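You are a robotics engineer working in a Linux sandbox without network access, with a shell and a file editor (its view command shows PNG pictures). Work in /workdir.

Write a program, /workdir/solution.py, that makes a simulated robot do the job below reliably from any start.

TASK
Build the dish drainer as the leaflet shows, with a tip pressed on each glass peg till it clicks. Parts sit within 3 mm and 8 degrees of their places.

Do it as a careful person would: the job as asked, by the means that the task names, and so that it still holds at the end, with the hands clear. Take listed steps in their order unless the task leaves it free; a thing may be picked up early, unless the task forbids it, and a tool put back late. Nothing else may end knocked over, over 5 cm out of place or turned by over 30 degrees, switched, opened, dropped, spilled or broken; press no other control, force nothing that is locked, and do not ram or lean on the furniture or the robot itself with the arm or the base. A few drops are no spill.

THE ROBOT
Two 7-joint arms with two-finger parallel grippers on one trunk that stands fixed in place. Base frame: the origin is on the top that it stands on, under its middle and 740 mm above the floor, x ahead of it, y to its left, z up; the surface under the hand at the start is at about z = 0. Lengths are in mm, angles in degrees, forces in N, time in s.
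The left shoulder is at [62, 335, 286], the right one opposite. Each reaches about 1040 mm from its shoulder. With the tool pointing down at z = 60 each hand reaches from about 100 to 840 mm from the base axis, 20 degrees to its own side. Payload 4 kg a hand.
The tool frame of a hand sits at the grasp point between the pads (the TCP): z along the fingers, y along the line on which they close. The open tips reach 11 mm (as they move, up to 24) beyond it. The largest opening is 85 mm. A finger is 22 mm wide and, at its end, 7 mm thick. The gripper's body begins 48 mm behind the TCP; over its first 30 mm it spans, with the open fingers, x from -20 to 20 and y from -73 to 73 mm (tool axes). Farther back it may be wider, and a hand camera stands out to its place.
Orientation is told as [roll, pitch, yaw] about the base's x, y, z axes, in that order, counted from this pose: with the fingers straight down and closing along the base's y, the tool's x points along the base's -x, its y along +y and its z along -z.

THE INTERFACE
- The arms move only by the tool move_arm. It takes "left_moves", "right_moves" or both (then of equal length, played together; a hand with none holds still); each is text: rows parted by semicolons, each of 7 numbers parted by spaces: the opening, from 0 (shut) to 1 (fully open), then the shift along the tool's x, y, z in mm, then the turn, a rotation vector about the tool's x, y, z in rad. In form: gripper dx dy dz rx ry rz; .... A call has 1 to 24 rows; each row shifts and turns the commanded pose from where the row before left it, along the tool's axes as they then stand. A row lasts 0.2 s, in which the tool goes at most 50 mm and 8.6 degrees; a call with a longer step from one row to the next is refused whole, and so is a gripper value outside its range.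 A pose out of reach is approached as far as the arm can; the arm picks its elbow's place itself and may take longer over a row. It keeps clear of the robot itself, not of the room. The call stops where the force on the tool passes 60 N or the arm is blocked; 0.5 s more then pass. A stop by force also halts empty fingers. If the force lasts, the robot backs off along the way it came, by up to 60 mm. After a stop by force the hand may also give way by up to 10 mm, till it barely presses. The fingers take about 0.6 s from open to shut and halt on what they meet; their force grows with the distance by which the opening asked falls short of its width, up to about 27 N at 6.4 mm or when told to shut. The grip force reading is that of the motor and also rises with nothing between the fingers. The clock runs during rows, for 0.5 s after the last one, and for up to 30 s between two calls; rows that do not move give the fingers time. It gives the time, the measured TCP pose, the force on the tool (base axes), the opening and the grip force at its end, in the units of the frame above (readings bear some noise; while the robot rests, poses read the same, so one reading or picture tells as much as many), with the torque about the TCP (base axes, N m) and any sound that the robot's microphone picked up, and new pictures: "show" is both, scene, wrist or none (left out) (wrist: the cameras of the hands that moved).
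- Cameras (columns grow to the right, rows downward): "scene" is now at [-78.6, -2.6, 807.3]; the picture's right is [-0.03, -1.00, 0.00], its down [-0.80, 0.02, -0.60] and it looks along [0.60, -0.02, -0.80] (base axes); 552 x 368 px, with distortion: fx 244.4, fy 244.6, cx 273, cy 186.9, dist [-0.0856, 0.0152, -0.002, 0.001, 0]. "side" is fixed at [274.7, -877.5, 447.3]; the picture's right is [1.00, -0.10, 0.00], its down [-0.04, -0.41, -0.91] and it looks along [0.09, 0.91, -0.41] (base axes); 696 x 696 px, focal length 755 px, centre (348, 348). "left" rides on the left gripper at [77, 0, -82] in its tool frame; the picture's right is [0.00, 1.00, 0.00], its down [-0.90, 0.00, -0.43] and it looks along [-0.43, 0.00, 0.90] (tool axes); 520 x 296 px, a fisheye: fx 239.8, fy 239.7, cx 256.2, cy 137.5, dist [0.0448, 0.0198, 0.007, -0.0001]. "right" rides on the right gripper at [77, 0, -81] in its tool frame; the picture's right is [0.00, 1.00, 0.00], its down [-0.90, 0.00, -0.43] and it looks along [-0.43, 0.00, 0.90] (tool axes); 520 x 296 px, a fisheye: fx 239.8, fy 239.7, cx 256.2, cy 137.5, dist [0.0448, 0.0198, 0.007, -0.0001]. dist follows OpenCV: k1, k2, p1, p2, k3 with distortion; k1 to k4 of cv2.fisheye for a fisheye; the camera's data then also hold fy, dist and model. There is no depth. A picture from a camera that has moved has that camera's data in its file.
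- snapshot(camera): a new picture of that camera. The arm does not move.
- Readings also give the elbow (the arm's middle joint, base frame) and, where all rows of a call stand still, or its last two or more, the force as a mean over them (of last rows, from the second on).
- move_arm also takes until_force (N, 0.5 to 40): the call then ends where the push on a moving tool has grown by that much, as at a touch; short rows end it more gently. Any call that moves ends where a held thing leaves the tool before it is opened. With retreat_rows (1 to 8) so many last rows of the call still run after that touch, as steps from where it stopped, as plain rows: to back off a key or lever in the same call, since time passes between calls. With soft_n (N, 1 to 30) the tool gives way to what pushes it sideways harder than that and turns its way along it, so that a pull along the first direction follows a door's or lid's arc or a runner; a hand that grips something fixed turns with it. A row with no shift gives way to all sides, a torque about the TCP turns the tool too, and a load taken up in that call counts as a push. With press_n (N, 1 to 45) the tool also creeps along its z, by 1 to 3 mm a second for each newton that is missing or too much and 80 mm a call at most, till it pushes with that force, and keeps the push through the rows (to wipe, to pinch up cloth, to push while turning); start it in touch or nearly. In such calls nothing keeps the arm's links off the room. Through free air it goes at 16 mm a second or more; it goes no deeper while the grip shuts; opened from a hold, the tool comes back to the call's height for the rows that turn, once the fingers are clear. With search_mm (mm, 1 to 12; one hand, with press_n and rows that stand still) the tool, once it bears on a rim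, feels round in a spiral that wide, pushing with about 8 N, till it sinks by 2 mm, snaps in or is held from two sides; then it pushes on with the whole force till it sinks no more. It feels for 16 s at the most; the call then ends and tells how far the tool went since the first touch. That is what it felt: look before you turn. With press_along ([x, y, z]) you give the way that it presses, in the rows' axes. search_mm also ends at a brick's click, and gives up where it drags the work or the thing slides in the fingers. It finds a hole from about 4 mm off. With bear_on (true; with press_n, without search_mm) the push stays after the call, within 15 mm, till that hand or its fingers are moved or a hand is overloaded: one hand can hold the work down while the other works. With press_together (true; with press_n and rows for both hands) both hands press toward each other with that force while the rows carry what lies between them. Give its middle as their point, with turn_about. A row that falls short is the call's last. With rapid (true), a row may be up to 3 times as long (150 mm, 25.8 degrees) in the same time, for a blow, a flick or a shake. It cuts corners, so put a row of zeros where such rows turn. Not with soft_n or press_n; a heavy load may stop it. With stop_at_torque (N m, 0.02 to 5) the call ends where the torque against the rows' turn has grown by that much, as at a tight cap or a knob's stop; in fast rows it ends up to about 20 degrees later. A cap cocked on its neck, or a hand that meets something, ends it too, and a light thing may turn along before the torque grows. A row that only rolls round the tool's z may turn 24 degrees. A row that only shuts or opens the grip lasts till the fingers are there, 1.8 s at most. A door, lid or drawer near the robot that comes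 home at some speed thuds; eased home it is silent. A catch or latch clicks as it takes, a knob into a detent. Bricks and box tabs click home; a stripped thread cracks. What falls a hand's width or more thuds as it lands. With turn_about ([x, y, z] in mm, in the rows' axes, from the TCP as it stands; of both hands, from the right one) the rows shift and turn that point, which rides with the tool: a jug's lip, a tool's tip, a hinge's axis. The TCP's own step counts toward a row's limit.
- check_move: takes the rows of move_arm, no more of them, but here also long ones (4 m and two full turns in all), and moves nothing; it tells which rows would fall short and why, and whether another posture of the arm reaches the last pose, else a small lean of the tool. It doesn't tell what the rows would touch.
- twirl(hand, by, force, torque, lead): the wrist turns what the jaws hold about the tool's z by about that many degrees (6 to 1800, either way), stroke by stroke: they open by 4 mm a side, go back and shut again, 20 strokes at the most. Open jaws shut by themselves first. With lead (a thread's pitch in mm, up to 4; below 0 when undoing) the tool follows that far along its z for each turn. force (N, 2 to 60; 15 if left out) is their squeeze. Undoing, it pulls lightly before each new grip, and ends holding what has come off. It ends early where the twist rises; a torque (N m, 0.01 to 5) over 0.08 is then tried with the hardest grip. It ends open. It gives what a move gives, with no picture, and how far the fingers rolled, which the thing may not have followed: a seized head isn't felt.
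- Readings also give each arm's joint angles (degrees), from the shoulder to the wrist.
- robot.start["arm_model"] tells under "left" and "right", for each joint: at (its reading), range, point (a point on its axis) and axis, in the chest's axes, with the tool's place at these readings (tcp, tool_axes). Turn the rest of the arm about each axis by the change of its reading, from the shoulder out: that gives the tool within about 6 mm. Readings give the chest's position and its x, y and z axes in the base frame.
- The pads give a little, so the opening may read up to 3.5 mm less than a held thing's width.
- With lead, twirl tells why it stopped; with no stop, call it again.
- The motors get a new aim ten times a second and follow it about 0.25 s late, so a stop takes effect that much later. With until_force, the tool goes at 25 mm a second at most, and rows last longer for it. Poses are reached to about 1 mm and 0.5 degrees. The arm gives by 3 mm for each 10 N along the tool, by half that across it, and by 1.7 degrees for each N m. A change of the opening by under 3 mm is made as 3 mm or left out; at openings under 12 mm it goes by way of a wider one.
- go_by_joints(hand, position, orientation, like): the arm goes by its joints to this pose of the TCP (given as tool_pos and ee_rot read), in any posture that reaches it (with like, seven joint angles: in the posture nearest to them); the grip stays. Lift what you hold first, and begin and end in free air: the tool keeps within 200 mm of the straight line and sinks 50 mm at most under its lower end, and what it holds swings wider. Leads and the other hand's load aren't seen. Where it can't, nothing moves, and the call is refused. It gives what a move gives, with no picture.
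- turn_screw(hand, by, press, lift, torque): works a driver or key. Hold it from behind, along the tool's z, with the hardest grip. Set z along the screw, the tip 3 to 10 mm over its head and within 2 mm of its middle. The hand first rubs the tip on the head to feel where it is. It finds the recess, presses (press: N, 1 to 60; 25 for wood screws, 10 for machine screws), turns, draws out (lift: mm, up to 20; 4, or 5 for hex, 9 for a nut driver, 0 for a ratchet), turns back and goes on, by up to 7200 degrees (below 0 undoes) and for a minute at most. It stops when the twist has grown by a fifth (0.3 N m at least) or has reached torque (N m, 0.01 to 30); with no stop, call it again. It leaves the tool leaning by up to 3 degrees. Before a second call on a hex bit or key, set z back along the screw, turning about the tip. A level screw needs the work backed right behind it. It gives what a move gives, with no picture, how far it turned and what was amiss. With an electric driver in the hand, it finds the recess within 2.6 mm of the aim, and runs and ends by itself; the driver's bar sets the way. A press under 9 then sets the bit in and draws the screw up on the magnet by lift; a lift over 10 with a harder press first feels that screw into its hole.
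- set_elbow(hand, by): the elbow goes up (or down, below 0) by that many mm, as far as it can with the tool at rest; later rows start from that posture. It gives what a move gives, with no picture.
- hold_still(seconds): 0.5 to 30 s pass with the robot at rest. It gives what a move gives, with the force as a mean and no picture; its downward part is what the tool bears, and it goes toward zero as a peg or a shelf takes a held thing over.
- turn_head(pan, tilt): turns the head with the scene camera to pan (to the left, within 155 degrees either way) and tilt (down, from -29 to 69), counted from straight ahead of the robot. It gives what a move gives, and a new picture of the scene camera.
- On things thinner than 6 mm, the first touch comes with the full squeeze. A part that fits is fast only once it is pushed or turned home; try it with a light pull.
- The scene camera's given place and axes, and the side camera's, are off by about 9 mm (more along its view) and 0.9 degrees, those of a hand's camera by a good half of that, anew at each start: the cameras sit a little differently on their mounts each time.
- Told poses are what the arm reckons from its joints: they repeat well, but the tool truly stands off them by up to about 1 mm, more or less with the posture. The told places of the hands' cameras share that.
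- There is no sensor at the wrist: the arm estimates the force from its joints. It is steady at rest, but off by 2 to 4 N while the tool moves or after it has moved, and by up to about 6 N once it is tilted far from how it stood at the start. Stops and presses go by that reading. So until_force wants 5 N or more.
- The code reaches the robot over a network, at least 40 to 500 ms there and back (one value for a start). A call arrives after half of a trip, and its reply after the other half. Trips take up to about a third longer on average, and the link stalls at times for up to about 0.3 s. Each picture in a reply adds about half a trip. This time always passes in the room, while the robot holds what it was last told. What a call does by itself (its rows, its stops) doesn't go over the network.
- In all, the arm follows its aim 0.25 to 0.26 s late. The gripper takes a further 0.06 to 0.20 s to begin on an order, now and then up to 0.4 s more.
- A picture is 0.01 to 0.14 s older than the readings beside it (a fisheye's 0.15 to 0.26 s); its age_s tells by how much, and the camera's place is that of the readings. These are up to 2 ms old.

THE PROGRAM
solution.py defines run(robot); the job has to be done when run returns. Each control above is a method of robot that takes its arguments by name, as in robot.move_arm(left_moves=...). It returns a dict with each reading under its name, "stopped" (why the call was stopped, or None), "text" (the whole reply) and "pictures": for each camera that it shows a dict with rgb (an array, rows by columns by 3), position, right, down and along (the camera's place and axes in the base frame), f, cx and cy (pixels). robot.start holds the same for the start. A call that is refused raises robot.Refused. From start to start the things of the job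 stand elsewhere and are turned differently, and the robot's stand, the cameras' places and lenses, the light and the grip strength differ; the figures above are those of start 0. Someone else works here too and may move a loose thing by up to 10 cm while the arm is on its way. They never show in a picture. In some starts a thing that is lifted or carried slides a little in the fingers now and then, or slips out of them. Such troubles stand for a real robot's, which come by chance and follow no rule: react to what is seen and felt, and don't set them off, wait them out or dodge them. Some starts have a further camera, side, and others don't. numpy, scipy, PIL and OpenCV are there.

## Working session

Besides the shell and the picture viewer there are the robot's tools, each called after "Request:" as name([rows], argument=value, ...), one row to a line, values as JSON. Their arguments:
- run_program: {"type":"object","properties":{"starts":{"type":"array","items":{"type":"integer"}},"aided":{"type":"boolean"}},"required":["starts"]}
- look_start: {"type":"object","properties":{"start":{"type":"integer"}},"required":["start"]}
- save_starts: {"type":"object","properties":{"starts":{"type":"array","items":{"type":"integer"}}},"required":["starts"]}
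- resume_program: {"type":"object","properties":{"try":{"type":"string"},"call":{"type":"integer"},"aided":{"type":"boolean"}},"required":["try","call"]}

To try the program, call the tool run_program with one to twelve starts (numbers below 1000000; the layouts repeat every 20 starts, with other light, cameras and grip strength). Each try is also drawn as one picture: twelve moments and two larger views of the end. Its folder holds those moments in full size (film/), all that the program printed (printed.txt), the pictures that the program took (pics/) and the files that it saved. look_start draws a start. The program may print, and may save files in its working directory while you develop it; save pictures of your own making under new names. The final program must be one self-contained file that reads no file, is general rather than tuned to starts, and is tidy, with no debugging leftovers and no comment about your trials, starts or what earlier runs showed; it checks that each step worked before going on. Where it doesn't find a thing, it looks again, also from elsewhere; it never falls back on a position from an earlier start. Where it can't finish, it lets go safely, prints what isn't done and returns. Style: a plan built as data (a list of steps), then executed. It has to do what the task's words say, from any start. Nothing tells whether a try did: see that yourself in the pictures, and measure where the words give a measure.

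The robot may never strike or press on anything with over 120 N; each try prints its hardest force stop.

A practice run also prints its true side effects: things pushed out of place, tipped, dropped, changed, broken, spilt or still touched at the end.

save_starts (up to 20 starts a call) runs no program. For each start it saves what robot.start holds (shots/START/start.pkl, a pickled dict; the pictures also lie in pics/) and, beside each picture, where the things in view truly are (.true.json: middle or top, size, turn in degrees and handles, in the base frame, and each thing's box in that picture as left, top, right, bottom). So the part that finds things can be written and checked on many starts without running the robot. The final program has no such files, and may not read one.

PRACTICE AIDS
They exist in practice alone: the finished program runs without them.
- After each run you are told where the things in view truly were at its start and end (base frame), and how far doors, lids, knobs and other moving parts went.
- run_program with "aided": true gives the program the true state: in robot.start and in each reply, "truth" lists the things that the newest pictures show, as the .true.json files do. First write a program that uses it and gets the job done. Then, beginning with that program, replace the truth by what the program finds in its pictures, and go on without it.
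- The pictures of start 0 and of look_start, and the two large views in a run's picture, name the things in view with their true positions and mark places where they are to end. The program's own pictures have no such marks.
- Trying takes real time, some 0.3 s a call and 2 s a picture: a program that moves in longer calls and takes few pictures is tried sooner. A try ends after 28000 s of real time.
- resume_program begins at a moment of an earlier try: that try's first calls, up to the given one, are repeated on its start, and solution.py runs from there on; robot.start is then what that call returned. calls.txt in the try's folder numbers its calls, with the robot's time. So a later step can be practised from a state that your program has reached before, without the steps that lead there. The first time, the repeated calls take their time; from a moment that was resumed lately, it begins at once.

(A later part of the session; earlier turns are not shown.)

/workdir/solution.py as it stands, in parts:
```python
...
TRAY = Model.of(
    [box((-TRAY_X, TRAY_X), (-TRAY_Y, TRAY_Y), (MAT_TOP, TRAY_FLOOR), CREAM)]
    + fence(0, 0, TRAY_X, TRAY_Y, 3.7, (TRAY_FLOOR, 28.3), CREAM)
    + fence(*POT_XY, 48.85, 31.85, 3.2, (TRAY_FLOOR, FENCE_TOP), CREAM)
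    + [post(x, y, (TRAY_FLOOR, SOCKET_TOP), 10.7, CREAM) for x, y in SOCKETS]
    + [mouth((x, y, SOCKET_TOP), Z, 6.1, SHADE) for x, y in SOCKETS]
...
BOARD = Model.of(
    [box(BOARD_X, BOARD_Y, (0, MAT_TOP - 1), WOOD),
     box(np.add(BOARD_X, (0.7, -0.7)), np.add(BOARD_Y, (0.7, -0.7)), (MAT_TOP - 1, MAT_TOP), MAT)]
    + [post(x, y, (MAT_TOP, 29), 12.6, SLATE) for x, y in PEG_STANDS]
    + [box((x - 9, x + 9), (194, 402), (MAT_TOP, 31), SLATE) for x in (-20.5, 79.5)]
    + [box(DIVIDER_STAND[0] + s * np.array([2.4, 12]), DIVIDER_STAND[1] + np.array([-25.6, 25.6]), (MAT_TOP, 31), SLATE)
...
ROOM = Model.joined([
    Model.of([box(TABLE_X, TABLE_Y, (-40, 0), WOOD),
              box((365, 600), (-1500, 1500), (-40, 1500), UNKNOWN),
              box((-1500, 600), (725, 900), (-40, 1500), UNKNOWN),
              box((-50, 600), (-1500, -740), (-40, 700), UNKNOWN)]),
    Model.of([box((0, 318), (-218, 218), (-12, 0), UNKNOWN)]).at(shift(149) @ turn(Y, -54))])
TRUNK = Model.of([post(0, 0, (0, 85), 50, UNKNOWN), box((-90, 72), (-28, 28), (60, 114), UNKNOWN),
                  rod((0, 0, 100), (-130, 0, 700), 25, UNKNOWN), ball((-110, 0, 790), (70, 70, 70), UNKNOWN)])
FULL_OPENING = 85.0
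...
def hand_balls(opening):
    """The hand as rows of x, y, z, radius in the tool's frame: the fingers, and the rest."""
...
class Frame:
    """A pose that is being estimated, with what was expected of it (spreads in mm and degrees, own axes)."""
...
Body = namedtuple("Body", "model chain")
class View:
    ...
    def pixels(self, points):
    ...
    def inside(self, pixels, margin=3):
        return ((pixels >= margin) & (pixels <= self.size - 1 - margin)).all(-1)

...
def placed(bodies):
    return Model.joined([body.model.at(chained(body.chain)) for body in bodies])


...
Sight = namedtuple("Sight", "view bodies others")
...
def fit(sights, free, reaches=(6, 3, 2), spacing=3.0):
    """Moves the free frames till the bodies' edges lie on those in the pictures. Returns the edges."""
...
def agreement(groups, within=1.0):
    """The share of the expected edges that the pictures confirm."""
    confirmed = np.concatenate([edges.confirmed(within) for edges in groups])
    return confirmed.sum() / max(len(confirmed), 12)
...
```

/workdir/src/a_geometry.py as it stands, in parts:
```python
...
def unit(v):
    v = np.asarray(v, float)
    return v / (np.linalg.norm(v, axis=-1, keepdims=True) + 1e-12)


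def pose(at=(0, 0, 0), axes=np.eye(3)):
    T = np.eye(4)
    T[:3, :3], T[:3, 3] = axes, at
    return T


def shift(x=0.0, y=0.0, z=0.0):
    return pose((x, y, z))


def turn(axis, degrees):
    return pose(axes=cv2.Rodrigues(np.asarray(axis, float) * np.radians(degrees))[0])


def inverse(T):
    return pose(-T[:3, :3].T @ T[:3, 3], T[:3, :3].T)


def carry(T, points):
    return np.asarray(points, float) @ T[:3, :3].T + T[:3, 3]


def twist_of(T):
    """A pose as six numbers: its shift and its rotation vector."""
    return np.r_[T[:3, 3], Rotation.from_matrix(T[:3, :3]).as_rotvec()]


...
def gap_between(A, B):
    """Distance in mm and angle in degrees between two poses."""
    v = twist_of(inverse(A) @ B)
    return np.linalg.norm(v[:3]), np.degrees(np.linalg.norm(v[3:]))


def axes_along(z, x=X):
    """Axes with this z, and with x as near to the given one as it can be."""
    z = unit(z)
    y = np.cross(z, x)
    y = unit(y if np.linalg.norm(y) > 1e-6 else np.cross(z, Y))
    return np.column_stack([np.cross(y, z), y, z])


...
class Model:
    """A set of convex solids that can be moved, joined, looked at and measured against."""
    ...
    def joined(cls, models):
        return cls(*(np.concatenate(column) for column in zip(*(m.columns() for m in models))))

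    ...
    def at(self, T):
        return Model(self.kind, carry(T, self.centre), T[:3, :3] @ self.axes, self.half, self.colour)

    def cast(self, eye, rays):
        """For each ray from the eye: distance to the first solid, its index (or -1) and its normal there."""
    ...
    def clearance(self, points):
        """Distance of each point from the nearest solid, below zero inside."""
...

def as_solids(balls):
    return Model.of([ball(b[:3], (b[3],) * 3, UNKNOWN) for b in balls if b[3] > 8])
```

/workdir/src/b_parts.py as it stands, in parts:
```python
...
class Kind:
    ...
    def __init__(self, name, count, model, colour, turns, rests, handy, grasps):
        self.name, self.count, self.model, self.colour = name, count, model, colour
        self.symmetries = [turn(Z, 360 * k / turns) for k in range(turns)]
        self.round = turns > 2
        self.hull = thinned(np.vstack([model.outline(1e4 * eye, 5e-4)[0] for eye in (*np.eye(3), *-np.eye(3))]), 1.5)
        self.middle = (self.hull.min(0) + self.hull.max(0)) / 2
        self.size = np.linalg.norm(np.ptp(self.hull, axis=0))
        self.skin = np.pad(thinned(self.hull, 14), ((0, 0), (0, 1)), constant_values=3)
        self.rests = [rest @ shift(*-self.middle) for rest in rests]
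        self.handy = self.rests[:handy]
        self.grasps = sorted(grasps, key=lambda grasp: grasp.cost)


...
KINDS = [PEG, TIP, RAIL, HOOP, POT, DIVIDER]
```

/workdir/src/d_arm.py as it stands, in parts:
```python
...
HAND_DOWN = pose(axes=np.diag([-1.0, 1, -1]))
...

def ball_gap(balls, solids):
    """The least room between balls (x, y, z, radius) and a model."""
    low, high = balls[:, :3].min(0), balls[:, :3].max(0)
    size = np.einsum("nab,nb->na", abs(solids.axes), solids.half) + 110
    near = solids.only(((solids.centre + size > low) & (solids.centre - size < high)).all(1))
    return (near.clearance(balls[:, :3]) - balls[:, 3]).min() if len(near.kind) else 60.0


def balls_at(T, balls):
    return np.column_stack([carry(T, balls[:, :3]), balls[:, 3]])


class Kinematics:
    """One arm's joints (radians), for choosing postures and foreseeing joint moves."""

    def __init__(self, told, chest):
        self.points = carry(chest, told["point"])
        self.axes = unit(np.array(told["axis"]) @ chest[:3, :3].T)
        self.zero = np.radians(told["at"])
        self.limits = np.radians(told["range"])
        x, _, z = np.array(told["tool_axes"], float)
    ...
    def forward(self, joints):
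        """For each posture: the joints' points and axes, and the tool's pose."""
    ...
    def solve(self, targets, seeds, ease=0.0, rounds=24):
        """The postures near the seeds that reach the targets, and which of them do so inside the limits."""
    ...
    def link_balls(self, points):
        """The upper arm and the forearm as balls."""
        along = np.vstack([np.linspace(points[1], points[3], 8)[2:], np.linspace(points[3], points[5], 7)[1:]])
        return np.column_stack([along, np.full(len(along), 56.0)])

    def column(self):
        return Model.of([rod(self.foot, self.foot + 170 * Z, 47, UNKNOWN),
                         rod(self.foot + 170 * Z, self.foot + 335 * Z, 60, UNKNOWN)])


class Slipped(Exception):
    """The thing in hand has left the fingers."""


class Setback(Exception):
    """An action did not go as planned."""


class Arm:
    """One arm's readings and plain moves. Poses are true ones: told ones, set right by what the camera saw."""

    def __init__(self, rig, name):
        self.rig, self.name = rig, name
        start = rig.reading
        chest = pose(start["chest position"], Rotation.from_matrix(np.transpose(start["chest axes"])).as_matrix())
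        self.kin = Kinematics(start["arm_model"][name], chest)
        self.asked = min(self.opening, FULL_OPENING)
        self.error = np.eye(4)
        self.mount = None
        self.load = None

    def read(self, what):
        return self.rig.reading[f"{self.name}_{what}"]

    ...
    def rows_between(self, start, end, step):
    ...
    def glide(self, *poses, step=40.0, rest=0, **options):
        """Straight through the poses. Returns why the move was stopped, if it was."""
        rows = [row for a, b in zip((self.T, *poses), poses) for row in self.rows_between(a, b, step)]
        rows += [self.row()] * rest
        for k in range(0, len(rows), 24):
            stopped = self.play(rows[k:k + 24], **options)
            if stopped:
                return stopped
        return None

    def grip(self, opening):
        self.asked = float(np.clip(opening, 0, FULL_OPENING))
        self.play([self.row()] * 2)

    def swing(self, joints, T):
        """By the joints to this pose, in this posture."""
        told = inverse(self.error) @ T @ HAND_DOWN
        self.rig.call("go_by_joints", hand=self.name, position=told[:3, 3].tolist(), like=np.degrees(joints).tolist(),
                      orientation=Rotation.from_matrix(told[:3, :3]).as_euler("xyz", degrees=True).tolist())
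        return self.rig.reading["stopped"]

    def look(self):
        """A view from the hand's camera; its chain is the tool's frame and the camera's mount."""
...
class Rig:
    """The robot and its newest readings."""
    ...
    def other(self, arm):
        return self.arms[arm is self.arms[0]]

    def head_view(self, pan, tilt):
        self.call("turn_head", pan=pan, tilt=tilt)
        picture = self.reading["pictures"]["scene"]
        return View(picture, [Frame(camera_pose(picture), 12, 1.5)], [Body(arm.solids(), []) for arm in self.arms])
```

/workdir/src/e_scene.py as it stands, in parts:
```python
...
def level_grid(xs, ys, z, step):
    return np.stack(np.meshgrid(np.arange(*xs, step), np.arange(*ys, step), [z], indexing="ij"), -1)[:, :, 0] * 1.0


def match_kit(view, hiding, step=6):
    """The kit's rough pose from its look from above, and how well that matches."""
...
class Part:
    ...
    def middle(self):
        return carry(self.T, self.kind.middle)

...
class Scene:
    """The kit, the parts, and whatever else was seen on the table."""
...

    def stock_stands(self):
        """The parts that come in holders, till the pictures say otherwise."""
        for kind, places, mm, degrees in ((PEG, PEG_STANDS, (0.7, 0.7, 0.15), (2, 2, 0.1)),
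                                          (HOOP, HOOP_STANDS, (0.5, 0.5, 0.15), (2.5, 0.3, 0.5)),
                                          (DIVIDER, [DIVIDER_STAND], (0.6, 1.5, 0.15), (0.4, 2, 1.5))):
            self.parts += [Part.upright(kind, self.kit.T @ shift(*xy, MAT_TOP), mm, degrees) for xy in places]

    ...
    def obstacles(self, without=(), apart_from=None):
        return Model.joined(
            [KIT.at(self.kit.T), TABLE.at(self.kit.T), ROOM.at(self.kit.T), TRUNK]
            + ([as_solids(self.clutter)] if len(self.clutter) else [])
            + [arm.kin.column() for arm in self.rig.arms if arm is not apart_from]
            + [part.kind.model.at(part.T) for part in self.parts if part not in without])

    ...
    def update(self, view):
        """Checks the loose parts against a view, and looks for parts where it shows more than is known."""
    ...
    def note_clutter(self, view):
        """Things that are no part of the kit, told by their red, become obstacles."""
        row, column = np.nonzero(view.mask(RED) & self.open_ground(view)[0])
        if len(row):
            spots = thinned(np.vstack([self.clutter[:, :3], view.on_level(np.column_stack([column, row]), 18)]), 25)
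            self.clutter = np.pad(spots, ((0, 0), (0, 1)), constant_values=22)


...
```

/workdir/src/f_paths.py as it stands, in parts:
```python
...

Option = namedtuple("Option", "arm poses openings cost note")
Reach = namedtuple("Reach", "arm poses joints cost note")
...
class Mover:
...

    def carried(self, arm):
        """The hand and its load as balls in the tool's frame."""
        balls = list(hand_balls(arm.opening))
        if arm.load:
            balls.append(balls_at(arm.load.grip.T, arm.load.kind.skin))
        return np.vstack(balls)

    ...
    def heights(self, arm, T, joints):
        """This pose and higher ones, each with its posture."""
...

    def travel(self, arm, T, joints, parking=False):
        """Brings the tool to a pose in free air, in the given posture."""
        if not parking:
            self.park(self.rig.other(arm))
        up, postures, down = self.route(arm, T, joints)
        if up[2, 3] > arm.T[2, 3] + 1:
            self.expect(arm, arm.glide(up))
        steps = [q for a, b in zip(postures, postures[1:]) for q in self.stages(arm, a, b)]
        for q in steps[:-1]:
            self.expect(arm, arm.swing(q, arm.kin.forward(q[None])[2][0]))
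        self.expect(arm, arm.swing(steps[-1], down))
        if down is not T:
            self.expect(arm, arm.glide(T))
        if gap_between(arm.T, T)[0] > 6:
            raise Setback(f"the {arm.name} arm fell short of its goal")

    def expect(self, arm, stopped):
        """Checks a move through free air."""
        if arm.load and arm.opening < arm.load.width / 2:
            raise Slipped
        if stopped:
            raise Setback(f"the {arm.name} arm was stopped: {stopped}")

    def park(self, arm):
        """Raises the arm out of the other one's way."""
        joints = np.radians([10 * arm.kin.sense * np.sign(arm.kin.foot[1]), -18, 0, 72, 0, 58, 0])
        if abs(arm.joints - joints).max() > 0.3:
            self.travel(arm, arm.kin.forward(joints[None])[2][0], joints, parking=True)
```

View /workdir/v/m.png

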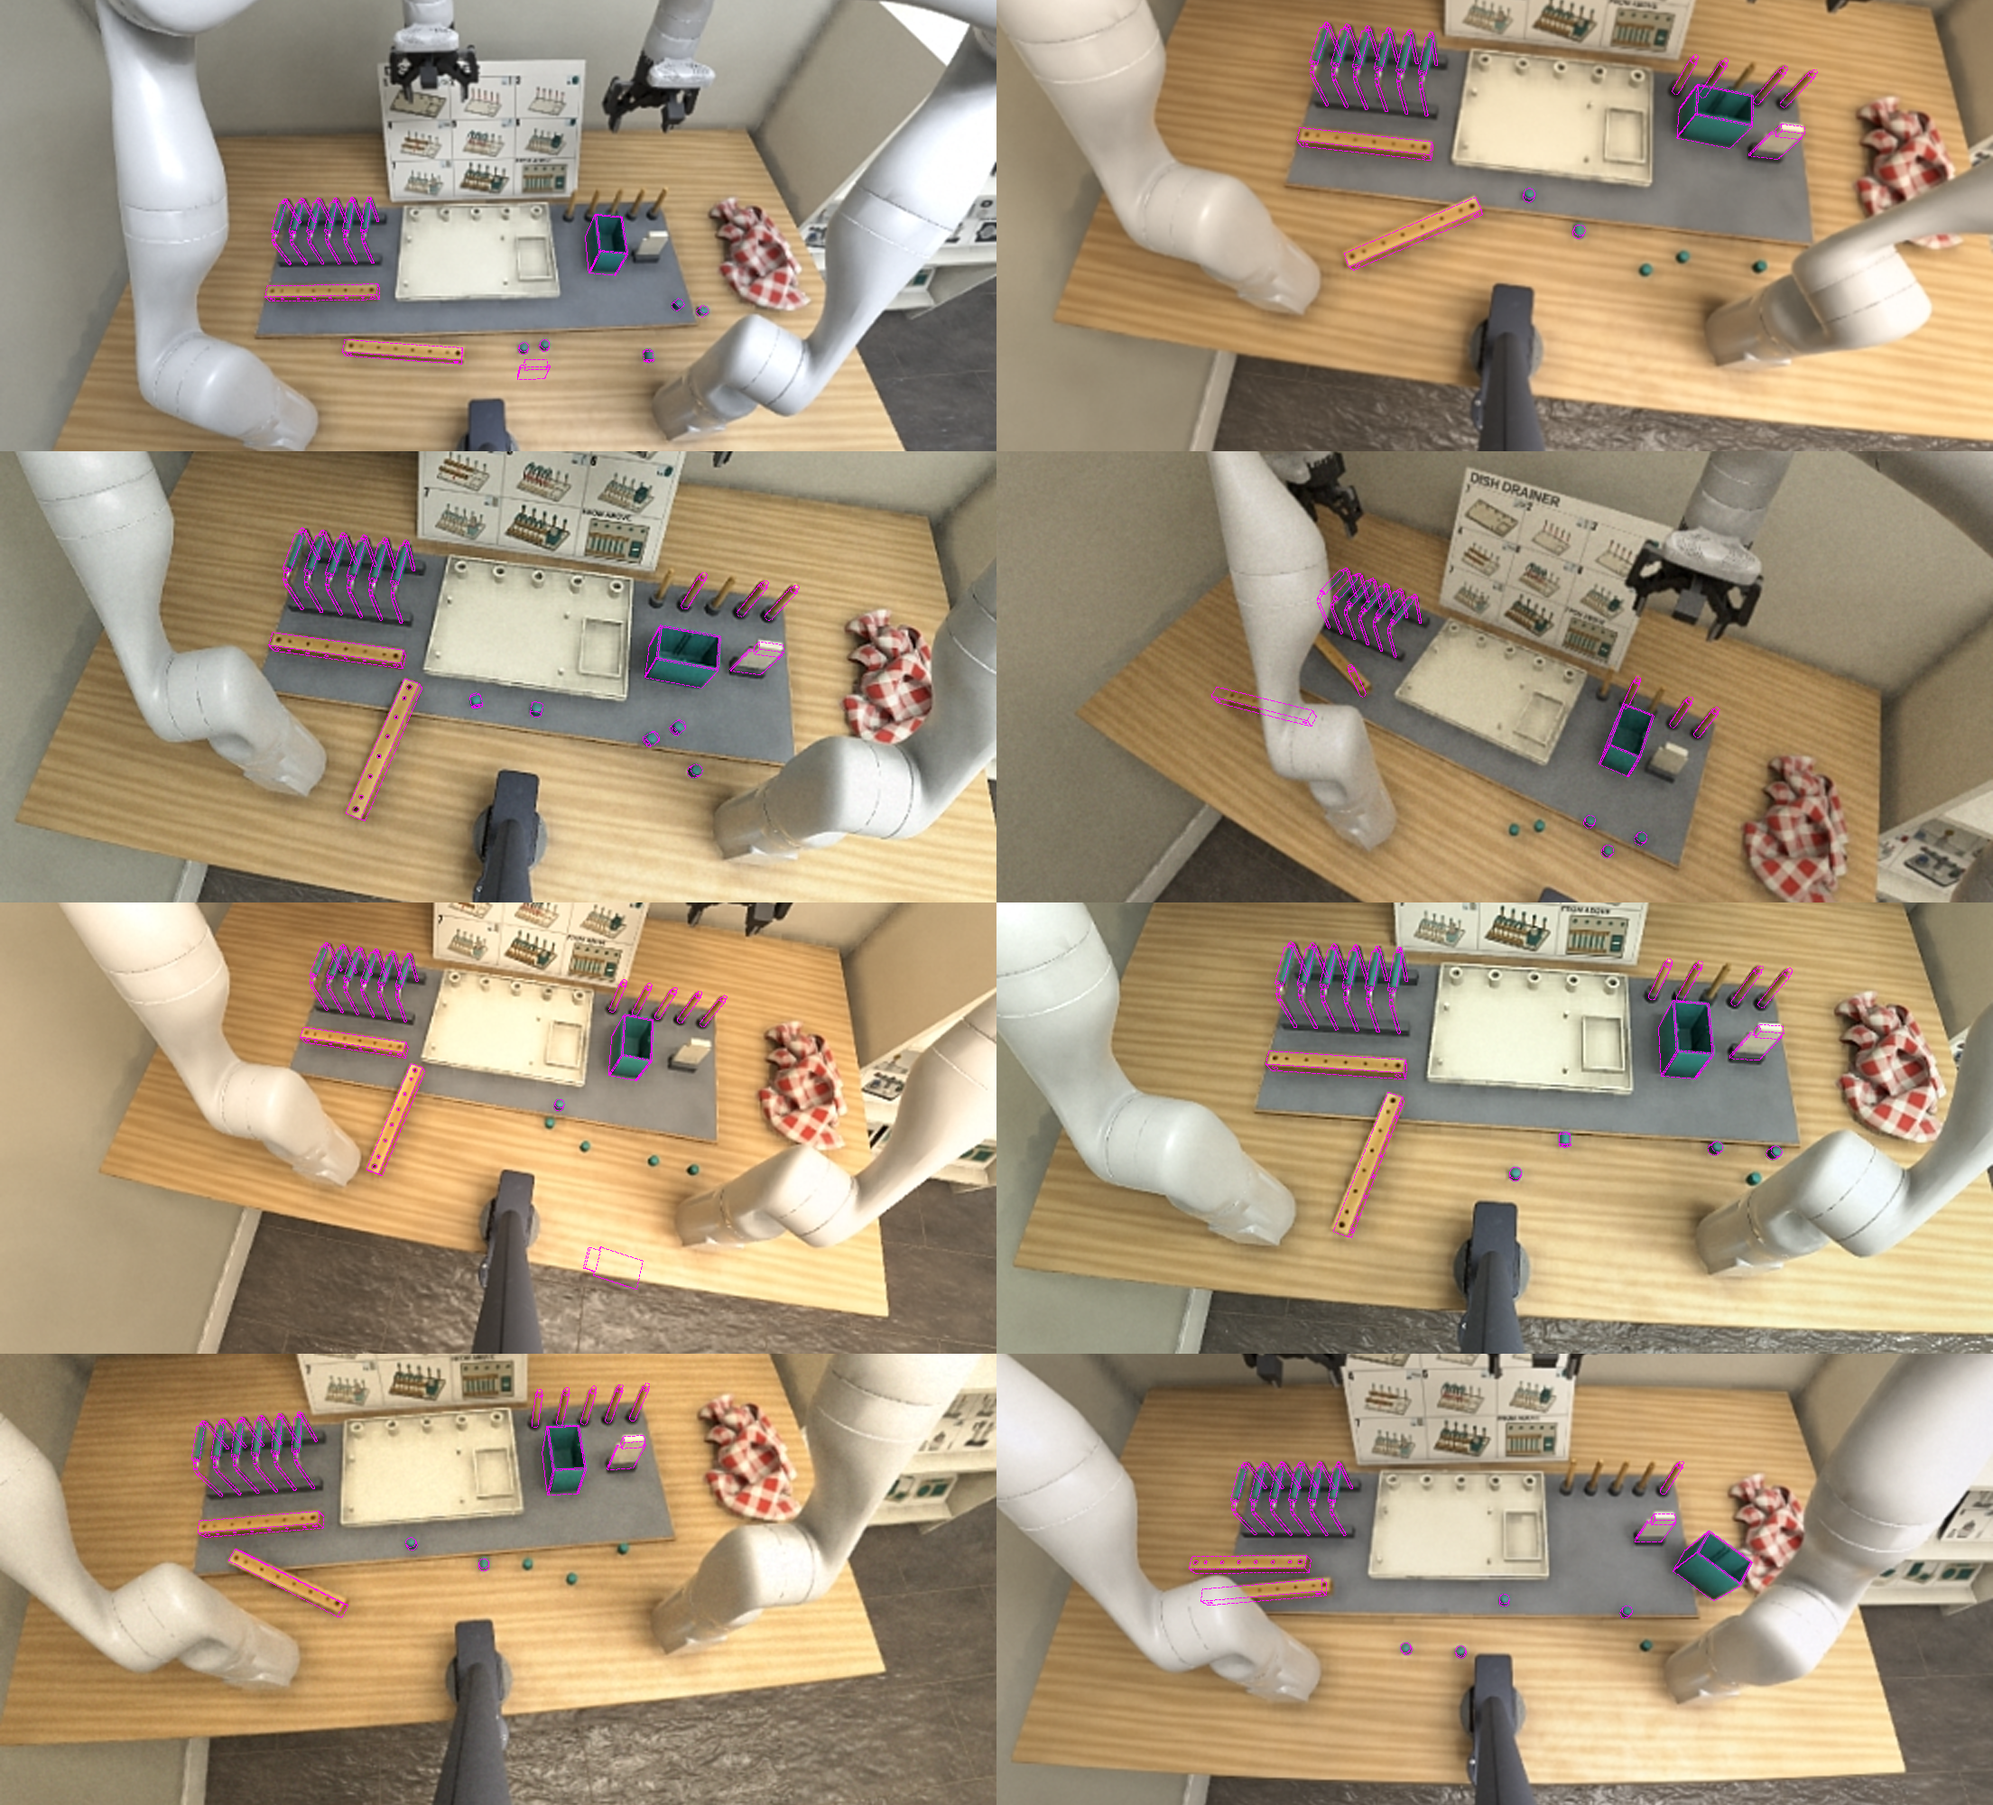

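```bash
cd /workdir; python3 - <<'EOF'
s=open('src/f_paths.py').read()
a=s.index('Option = namedtuple'); b=s.index('    def carried(self')
s=s[:a]+'''# A path is a list of tool poses, each with the fingers' opening there.
Option = namedtuple("Option", "path cost")
Reach = namedtuple("Reach", "arm path joints cost")
FINGER_ROOM, HAND_ROOM, ARM_ROOM, TRAVEL_ROOM = 0.7, 3.0, 15.0, 18.0
CLEAR_HEIGHT = 165.0


def raised(T, by):
    return shift(z=by) @ T


def backed(T, by):
    return T @ shift(z=-by)


def hand_room(path, solids):
    """Spare room round the hand along a path; below zero where it would touch."""
    stops = [path[0]]
    for (start, _), (end, opening) in zip(path, path[1:]):
        count = int(gap_between(start, end)[0] / 12) + 1
        stops += [(start + (end - start) * (k + 1) / count, opening) for k in range(count)]
    room = np.inf
    for T, opening in sorted(stops, key=lambda stop: stop[0][2, 3]):
        fingers, rest = hand_balls(opening)
        balls = np.vstack([fingers + (0, 0, 0, FINGER_ROOM), rest + (0, 0, 0, HAND_ROOM)])
        room = min(room, ball_gap(balls_at(T, balls), solids))
        if room < 0:
            break
    return room


def roomy(options, solids):
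    """The options that the hand has room for, the tight ones made dearer."""
    rooms = [hand_room(option.path, solids) for option in options]
    return [Option(option.path, option.cost + 0.6 / (1 + room)) for option, room in zip(options, rooms) if room >= 0]


class Mover:
    """Finds postures that an arm can take without touching anything, and brings it there."""

    def __init__(self, rig, scene):
        self.rig, self.scene = rig, scene

    def reach(self, arm, options, start):
        """The cheapest way for an arm to follow one of the options, coming from a posture; or None."""
        if not options:
            return None
        kin, solids = arm.kin, self.scene.obstacles(apart_from=arm)
        seeds = np.array([kin.seeds(option.path[0][0]) for option in options])
        tries = seeds.shape[1]
        joints, good, strain, stages = seeds.reshape(-1, 7), True, 0, []
        for k in range(len(options[0].path)):
            targets = np.repeat([option.path[k][0] for option in options], tries, 0)
            joints, reached = kin.solve(targets, joints, *((0.0, 6) if k else (0.5, 24)))
            good, strain = good & reached, np.maximum(strain, kin.strain(joints)[0])
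            stages.append(joints)
        stages = np.stack(stages, 1)
        costs = np.repeat([option.cost for option in options], tries) + strain + 0.25 * abs(stages[:, 0] - start).max(1)
        for k in sorted(np.nonzero(good)[0], key=lambda k: costs[k]):
            if all(ball_gap(kin.link_balls(points), solids) > ARM_ROOM for points in kin.forward(stages[k])[0]):
                return Reach(arm, options[k // tries].path, stages[k], costs[k])
        return None

'''+s[b:]
s=s.replace('''    def travel(self, arm, T, joints, parking=False):
        """Brings the tool to a pose in free air, in the given posture."""
        if not parking:
            self.park(self.rig.other(arm))
        up,''','''    def go(self, reach):
        """Brings an arm to the start of its path, with the other one out of the way."""
        self.park(self.rig.other(reach.arm))
        self.travel(reach.arm, reach.path[0][0], reach.joints[0])

    def travel(self, arm, T, joints):
        """Brings the tool to a pose in free air, in the given posture."""
        up,''').replace("[2][0], joints, parking=True)","[2][0], joints)")
s=s.replace("balls_at(arm.load.grip.T, arm.load.kind.skin)","balls_at(arm.load.T, arm.load.kind.skin)")
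s=s.replace('''        if arm.load and arm.opening < arm.load.width / 2:
            raise Slipped
        if stopped:''','''        arm.check_load()
        if stopped:''')
open('src/f_paths.py','w').write(s)
s=open('src/d_arm.py').read()
s=s.replace('''        self.load = None

''','''        self.load, self.grasp, self.held_width = None, None, None

''')
s=s.replace('''    def swing(self, joints, T):''','''    def check_load(self):
        if self.load and self.opening < self.held_width - 2.5:
            raise Slipped(f"the {self.load.kind.name} slipped out of the {self.name} hand")

    def swing(self, joints, T):''')
s=s.replace('''class Slipped(Exception):
    """The thing in hand has left the fingers."""


class Setback(Exception):
    """An action did not go as planned."""
''','''class Setback(Exception):
    """An action did not go as planned."""


class Slipped(Setback):
    """The thing in hand has left the fingers."""
''')
s=s.replace('''        rows = [row for a, b in zip((self.T, *poses), poses) for row in self.rows_between(a, b, step)]
''','''        steps = np.broadcast_to(step, len(poses))
        rows = [row for leg in zip((self.T, *poses), poses, steps) for row in self.rows_between(*leg)]
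''')
open('src/d_arm.py','w').write(s)
s=open('src/b_parts.py').read()
s=s.replace('''        self.grasps = sorted(grasps, key=lambda grasp: grasp.cost)
''','''        self.grasps = [grasp for grasp in sorted(grasps, key=lambda grasp: grasp.cost)
                       if ball_gap(balls_at(grasp.T, hand_balls(grasp.width)[1]), model) > 0]

    def nearest(self, T, like):
        """Of the poses that look the same as this one, the nearest to another."""
        if self.round:
            return pose(T[:3, 3], axes_along(T[:3, 2], like[:3, 0]))
        return min((T @ symmetry for symmetry in self.symmetries), key=lambda S: gap_between(S, like)[1])
''')
open('src/b_parts.py','w').write(s)
s=open('src/d_arm.py').read()
a=s.index('def ball_gap'); b=s.index('class Kinematics')
fn=s[a:b]; s=s[:a]+s[b:]
open('src/d_arm.py','w').write(s)
g=open('src/a_geometry.py').read()
g=g.replace("def as_solids",fn+"def as_solids")
open('src/a_geometry.py','w').write(g)
EOF
cat > src/g_looking.py <<'EOF'
# ---------------------------------------------------------------- looking about

HEAD_TURNS = [(0, 55), (25, 55), (-25, 55), (0, 40), (45, 45), (-45, 45)]
CALIBRATION_VIEWS = [(180, 15), (180, 35), (180, -12), (110, 10), (250, 10), (140, 30), (220, 30), (60, 15)]


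def aimed(spot, distance, yaw, pitch):
    """The tool's pose that shows a spot in the middle of the hand's camera."""
    axes = (turn(Z, yaw) @ turn(Y, pitch) @ HAND_DOWN)[:3, :3]
    return pose(spot - axes @ (np.array([77, 0, -82]) + distance * np.array([-0.43, 0, 0.9])), axes)


class Lookout:
    """Finds the kit, sets the cameras right, and searches for parts."""

    def __init__(self, rig, scene, mover):
        self.rig, self.scene, self.mover = rig, scene, mover
        self.unseen = np.zeros((0, 3))

    def kit_bodies(self):
        return [Body(TRAY, [self.scene.kit]), Body(BOARD, [self.scene.kit])]

    def find_kit(self):
        for pan, tilt in HEAD_TURNS:
            view = self.rig.head_view(pan, tilt)
            self.scene.kit = Frame(match_kit(view, placed(view.robot)), (20, 20, 0.5), (0.05, 0.05, 3))
            sight = self.scene.sight(view, self.kit_bodies())
            if agreement(fit([sight], view.chain, (6, 4, 2), 2.0)) > 0.55:
                self.scene.stock_stands()
                return
        raise Setback("the tray was not found")

    def calibrate(self, arm):
        """Finds how the hand's camera sits on the hand, from several views of the tray. Returns the views."""
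        views, first = [], all(other.mount is None for other in self.rig.arms)
        self.open_hand(arm)
        for yaw, pitch in CALIBRATION_VIEWS:
            path = [(aimed(carry(self.scene.kit.T, (0, 0, 25)), 270, yaw, pitch), FULL_OPENING)]
            reach = self.mover.reach(arm, roomy([Option(path, 0)], self.scene.obstacles()), arm.joints)
            if reach is None:
                continue
            self.mover.go(reach)
            views.append(arm.look())
            if len(views) >= 4 and self.fit_camera(arm, views, first):
                return views
        raise Setback(f"the {arm.name} hand's camera could not be set right")

    def fit_camera(self, arm, views, first):
        start = match_kit(views[0], placed(views[0].robot)) if first else self.scene.kit.T
        kit = Frame(start, (15, 15, 1.5) if first else 0.6, (0.2, 0.2, 3) if first else 0.1)
        arm.mount.T = arm.mount.expected.copy()
        sights = [Sight(view, [Body(TRAY, [kit]), view.robot[0]], [Body(BOARD, [kit])] + view.robot[1:]) for view in views]
        fit(sights, [kit, arm.mount], (14, 12, 8, 6), 5.0)
        edges = fit(sights, [kit, arm.mount] + [view.chain[0] for view in views], (4, 3, 2, 2))
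        if agreement(edges) < 0.65:
            return False
        if first:
            self.scene.kit, self.scene.parts = Frame(kit.T), []
            self.scene.stock_stands()
        arm.error = self.scene.kit.T @ inverse(kit.T)
        for view in views:
            view.chain[0].T = view.chain[0].expected = arm.error @ view.chain[0].T
        return True

    def open_hand(self, arm):
        if arm.load is None and arm.opening < FULL_OPENING - 5:
            self.mover.rise(arm)
            arm.grip(FULL_OPENING)

    def view_of(self, spot, distance, avoid=()):
        """A view of a spot by the hand that has it easiest, from a side other than those of the given views."""
        options = [Option([(aimed(spot, distance + more, yaw, pitch), FULL_OPENING)], 0.01 * abs(pitch - 18) + more / 100)
                   for yaw in range(0, 360, 45) for pitch in (18, -5, 40) for more in (0, 70)]
        options = [option for option in options
                   if all(gap_between(option.path[0][0], view.chain[0].T)[1] > 50 for view in avoid)]
        options = roomy([option for option in options if self.shows(option.path[0][0], spot)], self.scene.obstacles())
        reaches = [self.mover.reach(arm, options, arm.joints) for arm in self.rig.arms if arm.load is None]
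        if not any(reaches):
            return None
        reach = min(filter(None, reaches), key=lambda reach: reach.cost + self.mover.changeover(reach.arm))
        self.open_hand(reach.arm)
        self.mover.go(reach)
        return reach.arm.look()

    def shows(self, T, spot):
        """Whether the robot and the room leave the line of sight free."""
        eye = carry(T, (77, 0, -82))
        solids = Model.joined([ROOM.at(self.scene.kit.T), TRUNK] + [arm.kin.column() for arm in self.rig.arms])
        return solids.cast(eye, unit(spot - eye)[None])[0][0] > np.linalg.norm(spot - eye)

    def take_in(self, view):
        self.scene.note_clutter(view)
        self.scene.update(view)
        eye = view.T[:3, 3]
        distance = np.linalg.norm(self.unseen - eye, axis=1)
        free = placed(self.scene.sight(view, []).others).cast(eye, unit(self.unseen - eye))[0] > distance - 15
        self.unseen = self.unseen[~(free & view.inside(view.pixels(self.unseen), 12) & (distance < 460))]

    def search(self, near, views=(), limit=14):
        """Looks over the table, outward from a spot, till every part is accounted for."""
        spots = carry(self.scene.kit.T, level_grid((-380, 340), (-680, 700), 30, 40).reshape(-1, 3))
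        fixed = Model.joined([ROOM.at(self.scene.kit.T), TRUNK] + [arm.kin.column() for arm in self.rig.arms])
        self.unseen = spots[(fixed.clearance(spots) > 10) & (spots[:, 0] > 0)]
        for view in views:
            self.take_in(view)
        for _ in range(limit):
            if not self.scene.missing() or not len(self.unseen):
                break
            weight = np.exp(-np.linalg.norm(self.unseen - near, axis=1) / 150)
            apart = np.linalg.norm(self.unseen[:, None] - self.unseen, axis=2)
            best = (np.exp(-(apart / 130) ** 2) @ weight).argmax()
            spot, self.unseen = self.unseen[best], self.unseen[apart[best] > 60]
            view = self.view_of(spot, 290)
            if view:
                self.take_in(view)

    def prepare(self):
        self.find_kit()
        arms = sorted(self.rig.arms, key=lambda arm: -arm.kin.foot[1])
        views = [view for arm in arms for view in self.calibrate(arm)]
        self.search(carry(self.scene.kit.T, (-180, 0, 30)), views)
EOF
python3 - <<'EOF'
s=open('/workdir/src/f_paths.py').read()
a=s.index('    def park(self')
s=s[:a]+'''    def rise(self, arm):
        """Lifts a hand clear of the parts."""
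        top = self.heights(arm, arm.T, arm.joints)[:3][-1][0]
        if top[2, 3] > arm.T[2, 3] + 1:
            self.expect(arm, arm.glide(top))

    def parking(self, arm):
        return np.radians([10 * arm.kin.sense * np.sign(arm.kin.foot[1]), -18, 0, 72, 0, 58, 0])

    def parked(self, arm):
        return abs(arm.joints - self.parking(arm)).max() < 0.3

    def changeover(self, arm):
        """The cost of getting the other arm out of this one's way."""
        return 0 if self.parked(self.rig.other(arm)) else 0.4

    def park(self, arm):
        if not self.parked(arm):
            self.travel(arm, arm.kin.forward(self.parking(arm)[None])[2][0], self.parking(arm))
'''
open('/workdir/src/f_paths.py','w').write(s)
s=open('/workdir/src/e_scene.py').read()
s=s.replace('''    def stock_stands(self):''','''    def missing(self):
        """The kinds of which not all parts are accounted for."""
        known = [part.kind for part in self.parts + [arm.load for arm in self.rig.arms if arm.load]]
        return [kind for kind in KINDS if known.count(kind) < kind.count]

    def stock_stands(self):''')
open('/workdir/src/e_scene.py','w').write(s)
EOF
cat > src/z_dev.py <<'EOF'


# ======== development hooks
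import pickle as _pk, time as _tm, os as _os
np.set_printoptions(suppress=True, linewidth=200, precision=2)
_LOG = dict(views=[], n=0, t0=_tm.time(), rig=None, scene=None)
def six(T): v=twist_of(T); return np.r_[v[:3],np.degrees(v[3:])].round(2)
def desc(p):
    T=p.T; return f"{p.kind.name.split()[-1]}{p.middle.round(1).tolist()} tilt{np.degrees(np.arccos(T[2,2].clip(-1,1))):.0f} yaw{np.degrees(np.arctan2(T[1,1],T[0,1]))-90:.0f} d{p.seen_from:.0f}"
def say(*a):
    r=_LOG['rig']; print(f"[{r.reading['time']:.0f}s c{_LOG['n']} r{_tm.time()-_LOG['t0']:.0f}]",*a,flush=True)
def _wrap(cls,name):
    def deco(f):
        old=getattr(cls,name)
        setattr(cls,name,lambda *a,**k: f(old,*a,**k))
    return deco
@_wrap(Rig,'__init__')
def _(old,s,robot): old(s,robot); _LOG['rig']=s; _pk.dump({k:v for k,v in robot.start.items() if k!='pictures'},open('start.pkl','wb'))
@_wrap(Scene,'__init__')
def _(old,s,rig): old(s,rig); _LOG['scene']=s
@_wrap(Rig,'call')
def _(old,s,c,**k):
    old(s,c,**k); _LOG['n']+=1
    with open('replies.txt','a') as f: f.write(f"--- {_LOG['n']} {c} { {a:(b if len(str(b))<60 else str(b)[:60]+'..') for a,b in k.items()} }\n{s.reading['text']}\n")
def _pstate(p): return dict(kind=p.kind.name,chain=[(f.T.copy(),f.expected.copy(),f.spread.copy()) for f in p.chain],seen=p.seen_from,standing=p.standing,slot=p.slot.name if p.slot else None)
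@_wrap(Arm,'look')
def _(old,s):
    v=old(s); sc=_LOG['scene']; r=s.rig.reading; i=len(_LOG['views']); v.number=i; _LOG['views'].append(1)
    _os.makedirs('views',exist_ok=True)
    _pk.dump(dict(cam=s.name,pic=r['pictures'].get(s.name),reading={k:x for k,x in r.items() if k!='pictures'},error={a.name:a.error for a in s.rig.arms},mount=s.mount.T.copy(),mount0=s.mount.expected,
        kit=sc.kit.T.copy(),parts=[_pstate(p) for p in sc.parts],load=_pstate(s.load) if s.load else None,grasp=tuple(s.grasp) if s.grasp else None,clutter=sc.clutter,call=_LOG['n']),open(f'views/{i}.pkl','wb'))
    return v
@_wrap(Scene,'update')
def _(old,s,view,*a,**k):
    before=list(s.parts); t=_tm.time(); r=old(s,view,*a,**k)
    gone=[p for p in before if p not in s.parts]; new=[p for p in s.parts if p not in before]
    if gone or new: say(f"  view {getattr(view,'number','-')} ({_tm.time()-t:.1f}s)",*['-'+desc(p)+';' for p in gone],*['+'+desc(p)+';' for p in new])
    return r
@_wrap(Lookout,'fit_camera')
def _(old,s,arm,views,first):
    r=old(s,arm,views,first); say('camera',arm.name,r,six(inverse(arm.mount.expected)@arm.mount.T),'kit',six(s.scene.kit.T),'err',six(arm.error)); return r
@_wrap(Lookout,'search')
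def _(old,s,*a,**k):
    r=old(s,*a,**k); say('search done; missing',[k.name for k in s.scene.missing()]); return r
EOF
cat > exp/e5.py <<'EOF'
def run(robot):
    rig=Rig(robot); sc=Scene(rig); mv=Mover(rig,sc); lo=Lookout(rig,sc,mv)
    lo.prepare()
    say('; '.join(desc(p) for p in sc.parts if not p.standing),sum(p.standing for p in sc.parts))
EOF
cat > mk.sh <<'EOF'
#!/bin/bash
# mk.sh [extra files]: builds solution.py with the development hooks
cd /workdir; for f in src/[a-y]_*.py; do cat $f; echo; echo; done > solution.py; cat src/z_dev.py "$@" >> solution.py; python3 -c "
import time;t=time.time();exec(compile(open('solution.py').read(),'s','exec'));print('ok',round(time.time()-t,2),[(k.name,len(k.grasps),len(k.hull),len(k.skin)) for k in KINDS])"
EOF
chmod +x mk.sh; ./mk.sh exp/e5.py; (nohup sh -c 'for i in $(seq 60); do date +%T; ps -eo pcpu,rss,args --sort=-pcpu | head -5 | cut -c1-120; sleep 20; done' > top.log 2>&1 &)
```

```text
ok 0.9 [('glass peg', 23, 120, 8), ('peg tip', 46, 68, 10), ('bamboo rail', 135, 304, 88), ('plate hoop', 26, 360, 40), ('cutlery pot', 42, 752, 70), ('pot divider', 43, 156, 23)]
```

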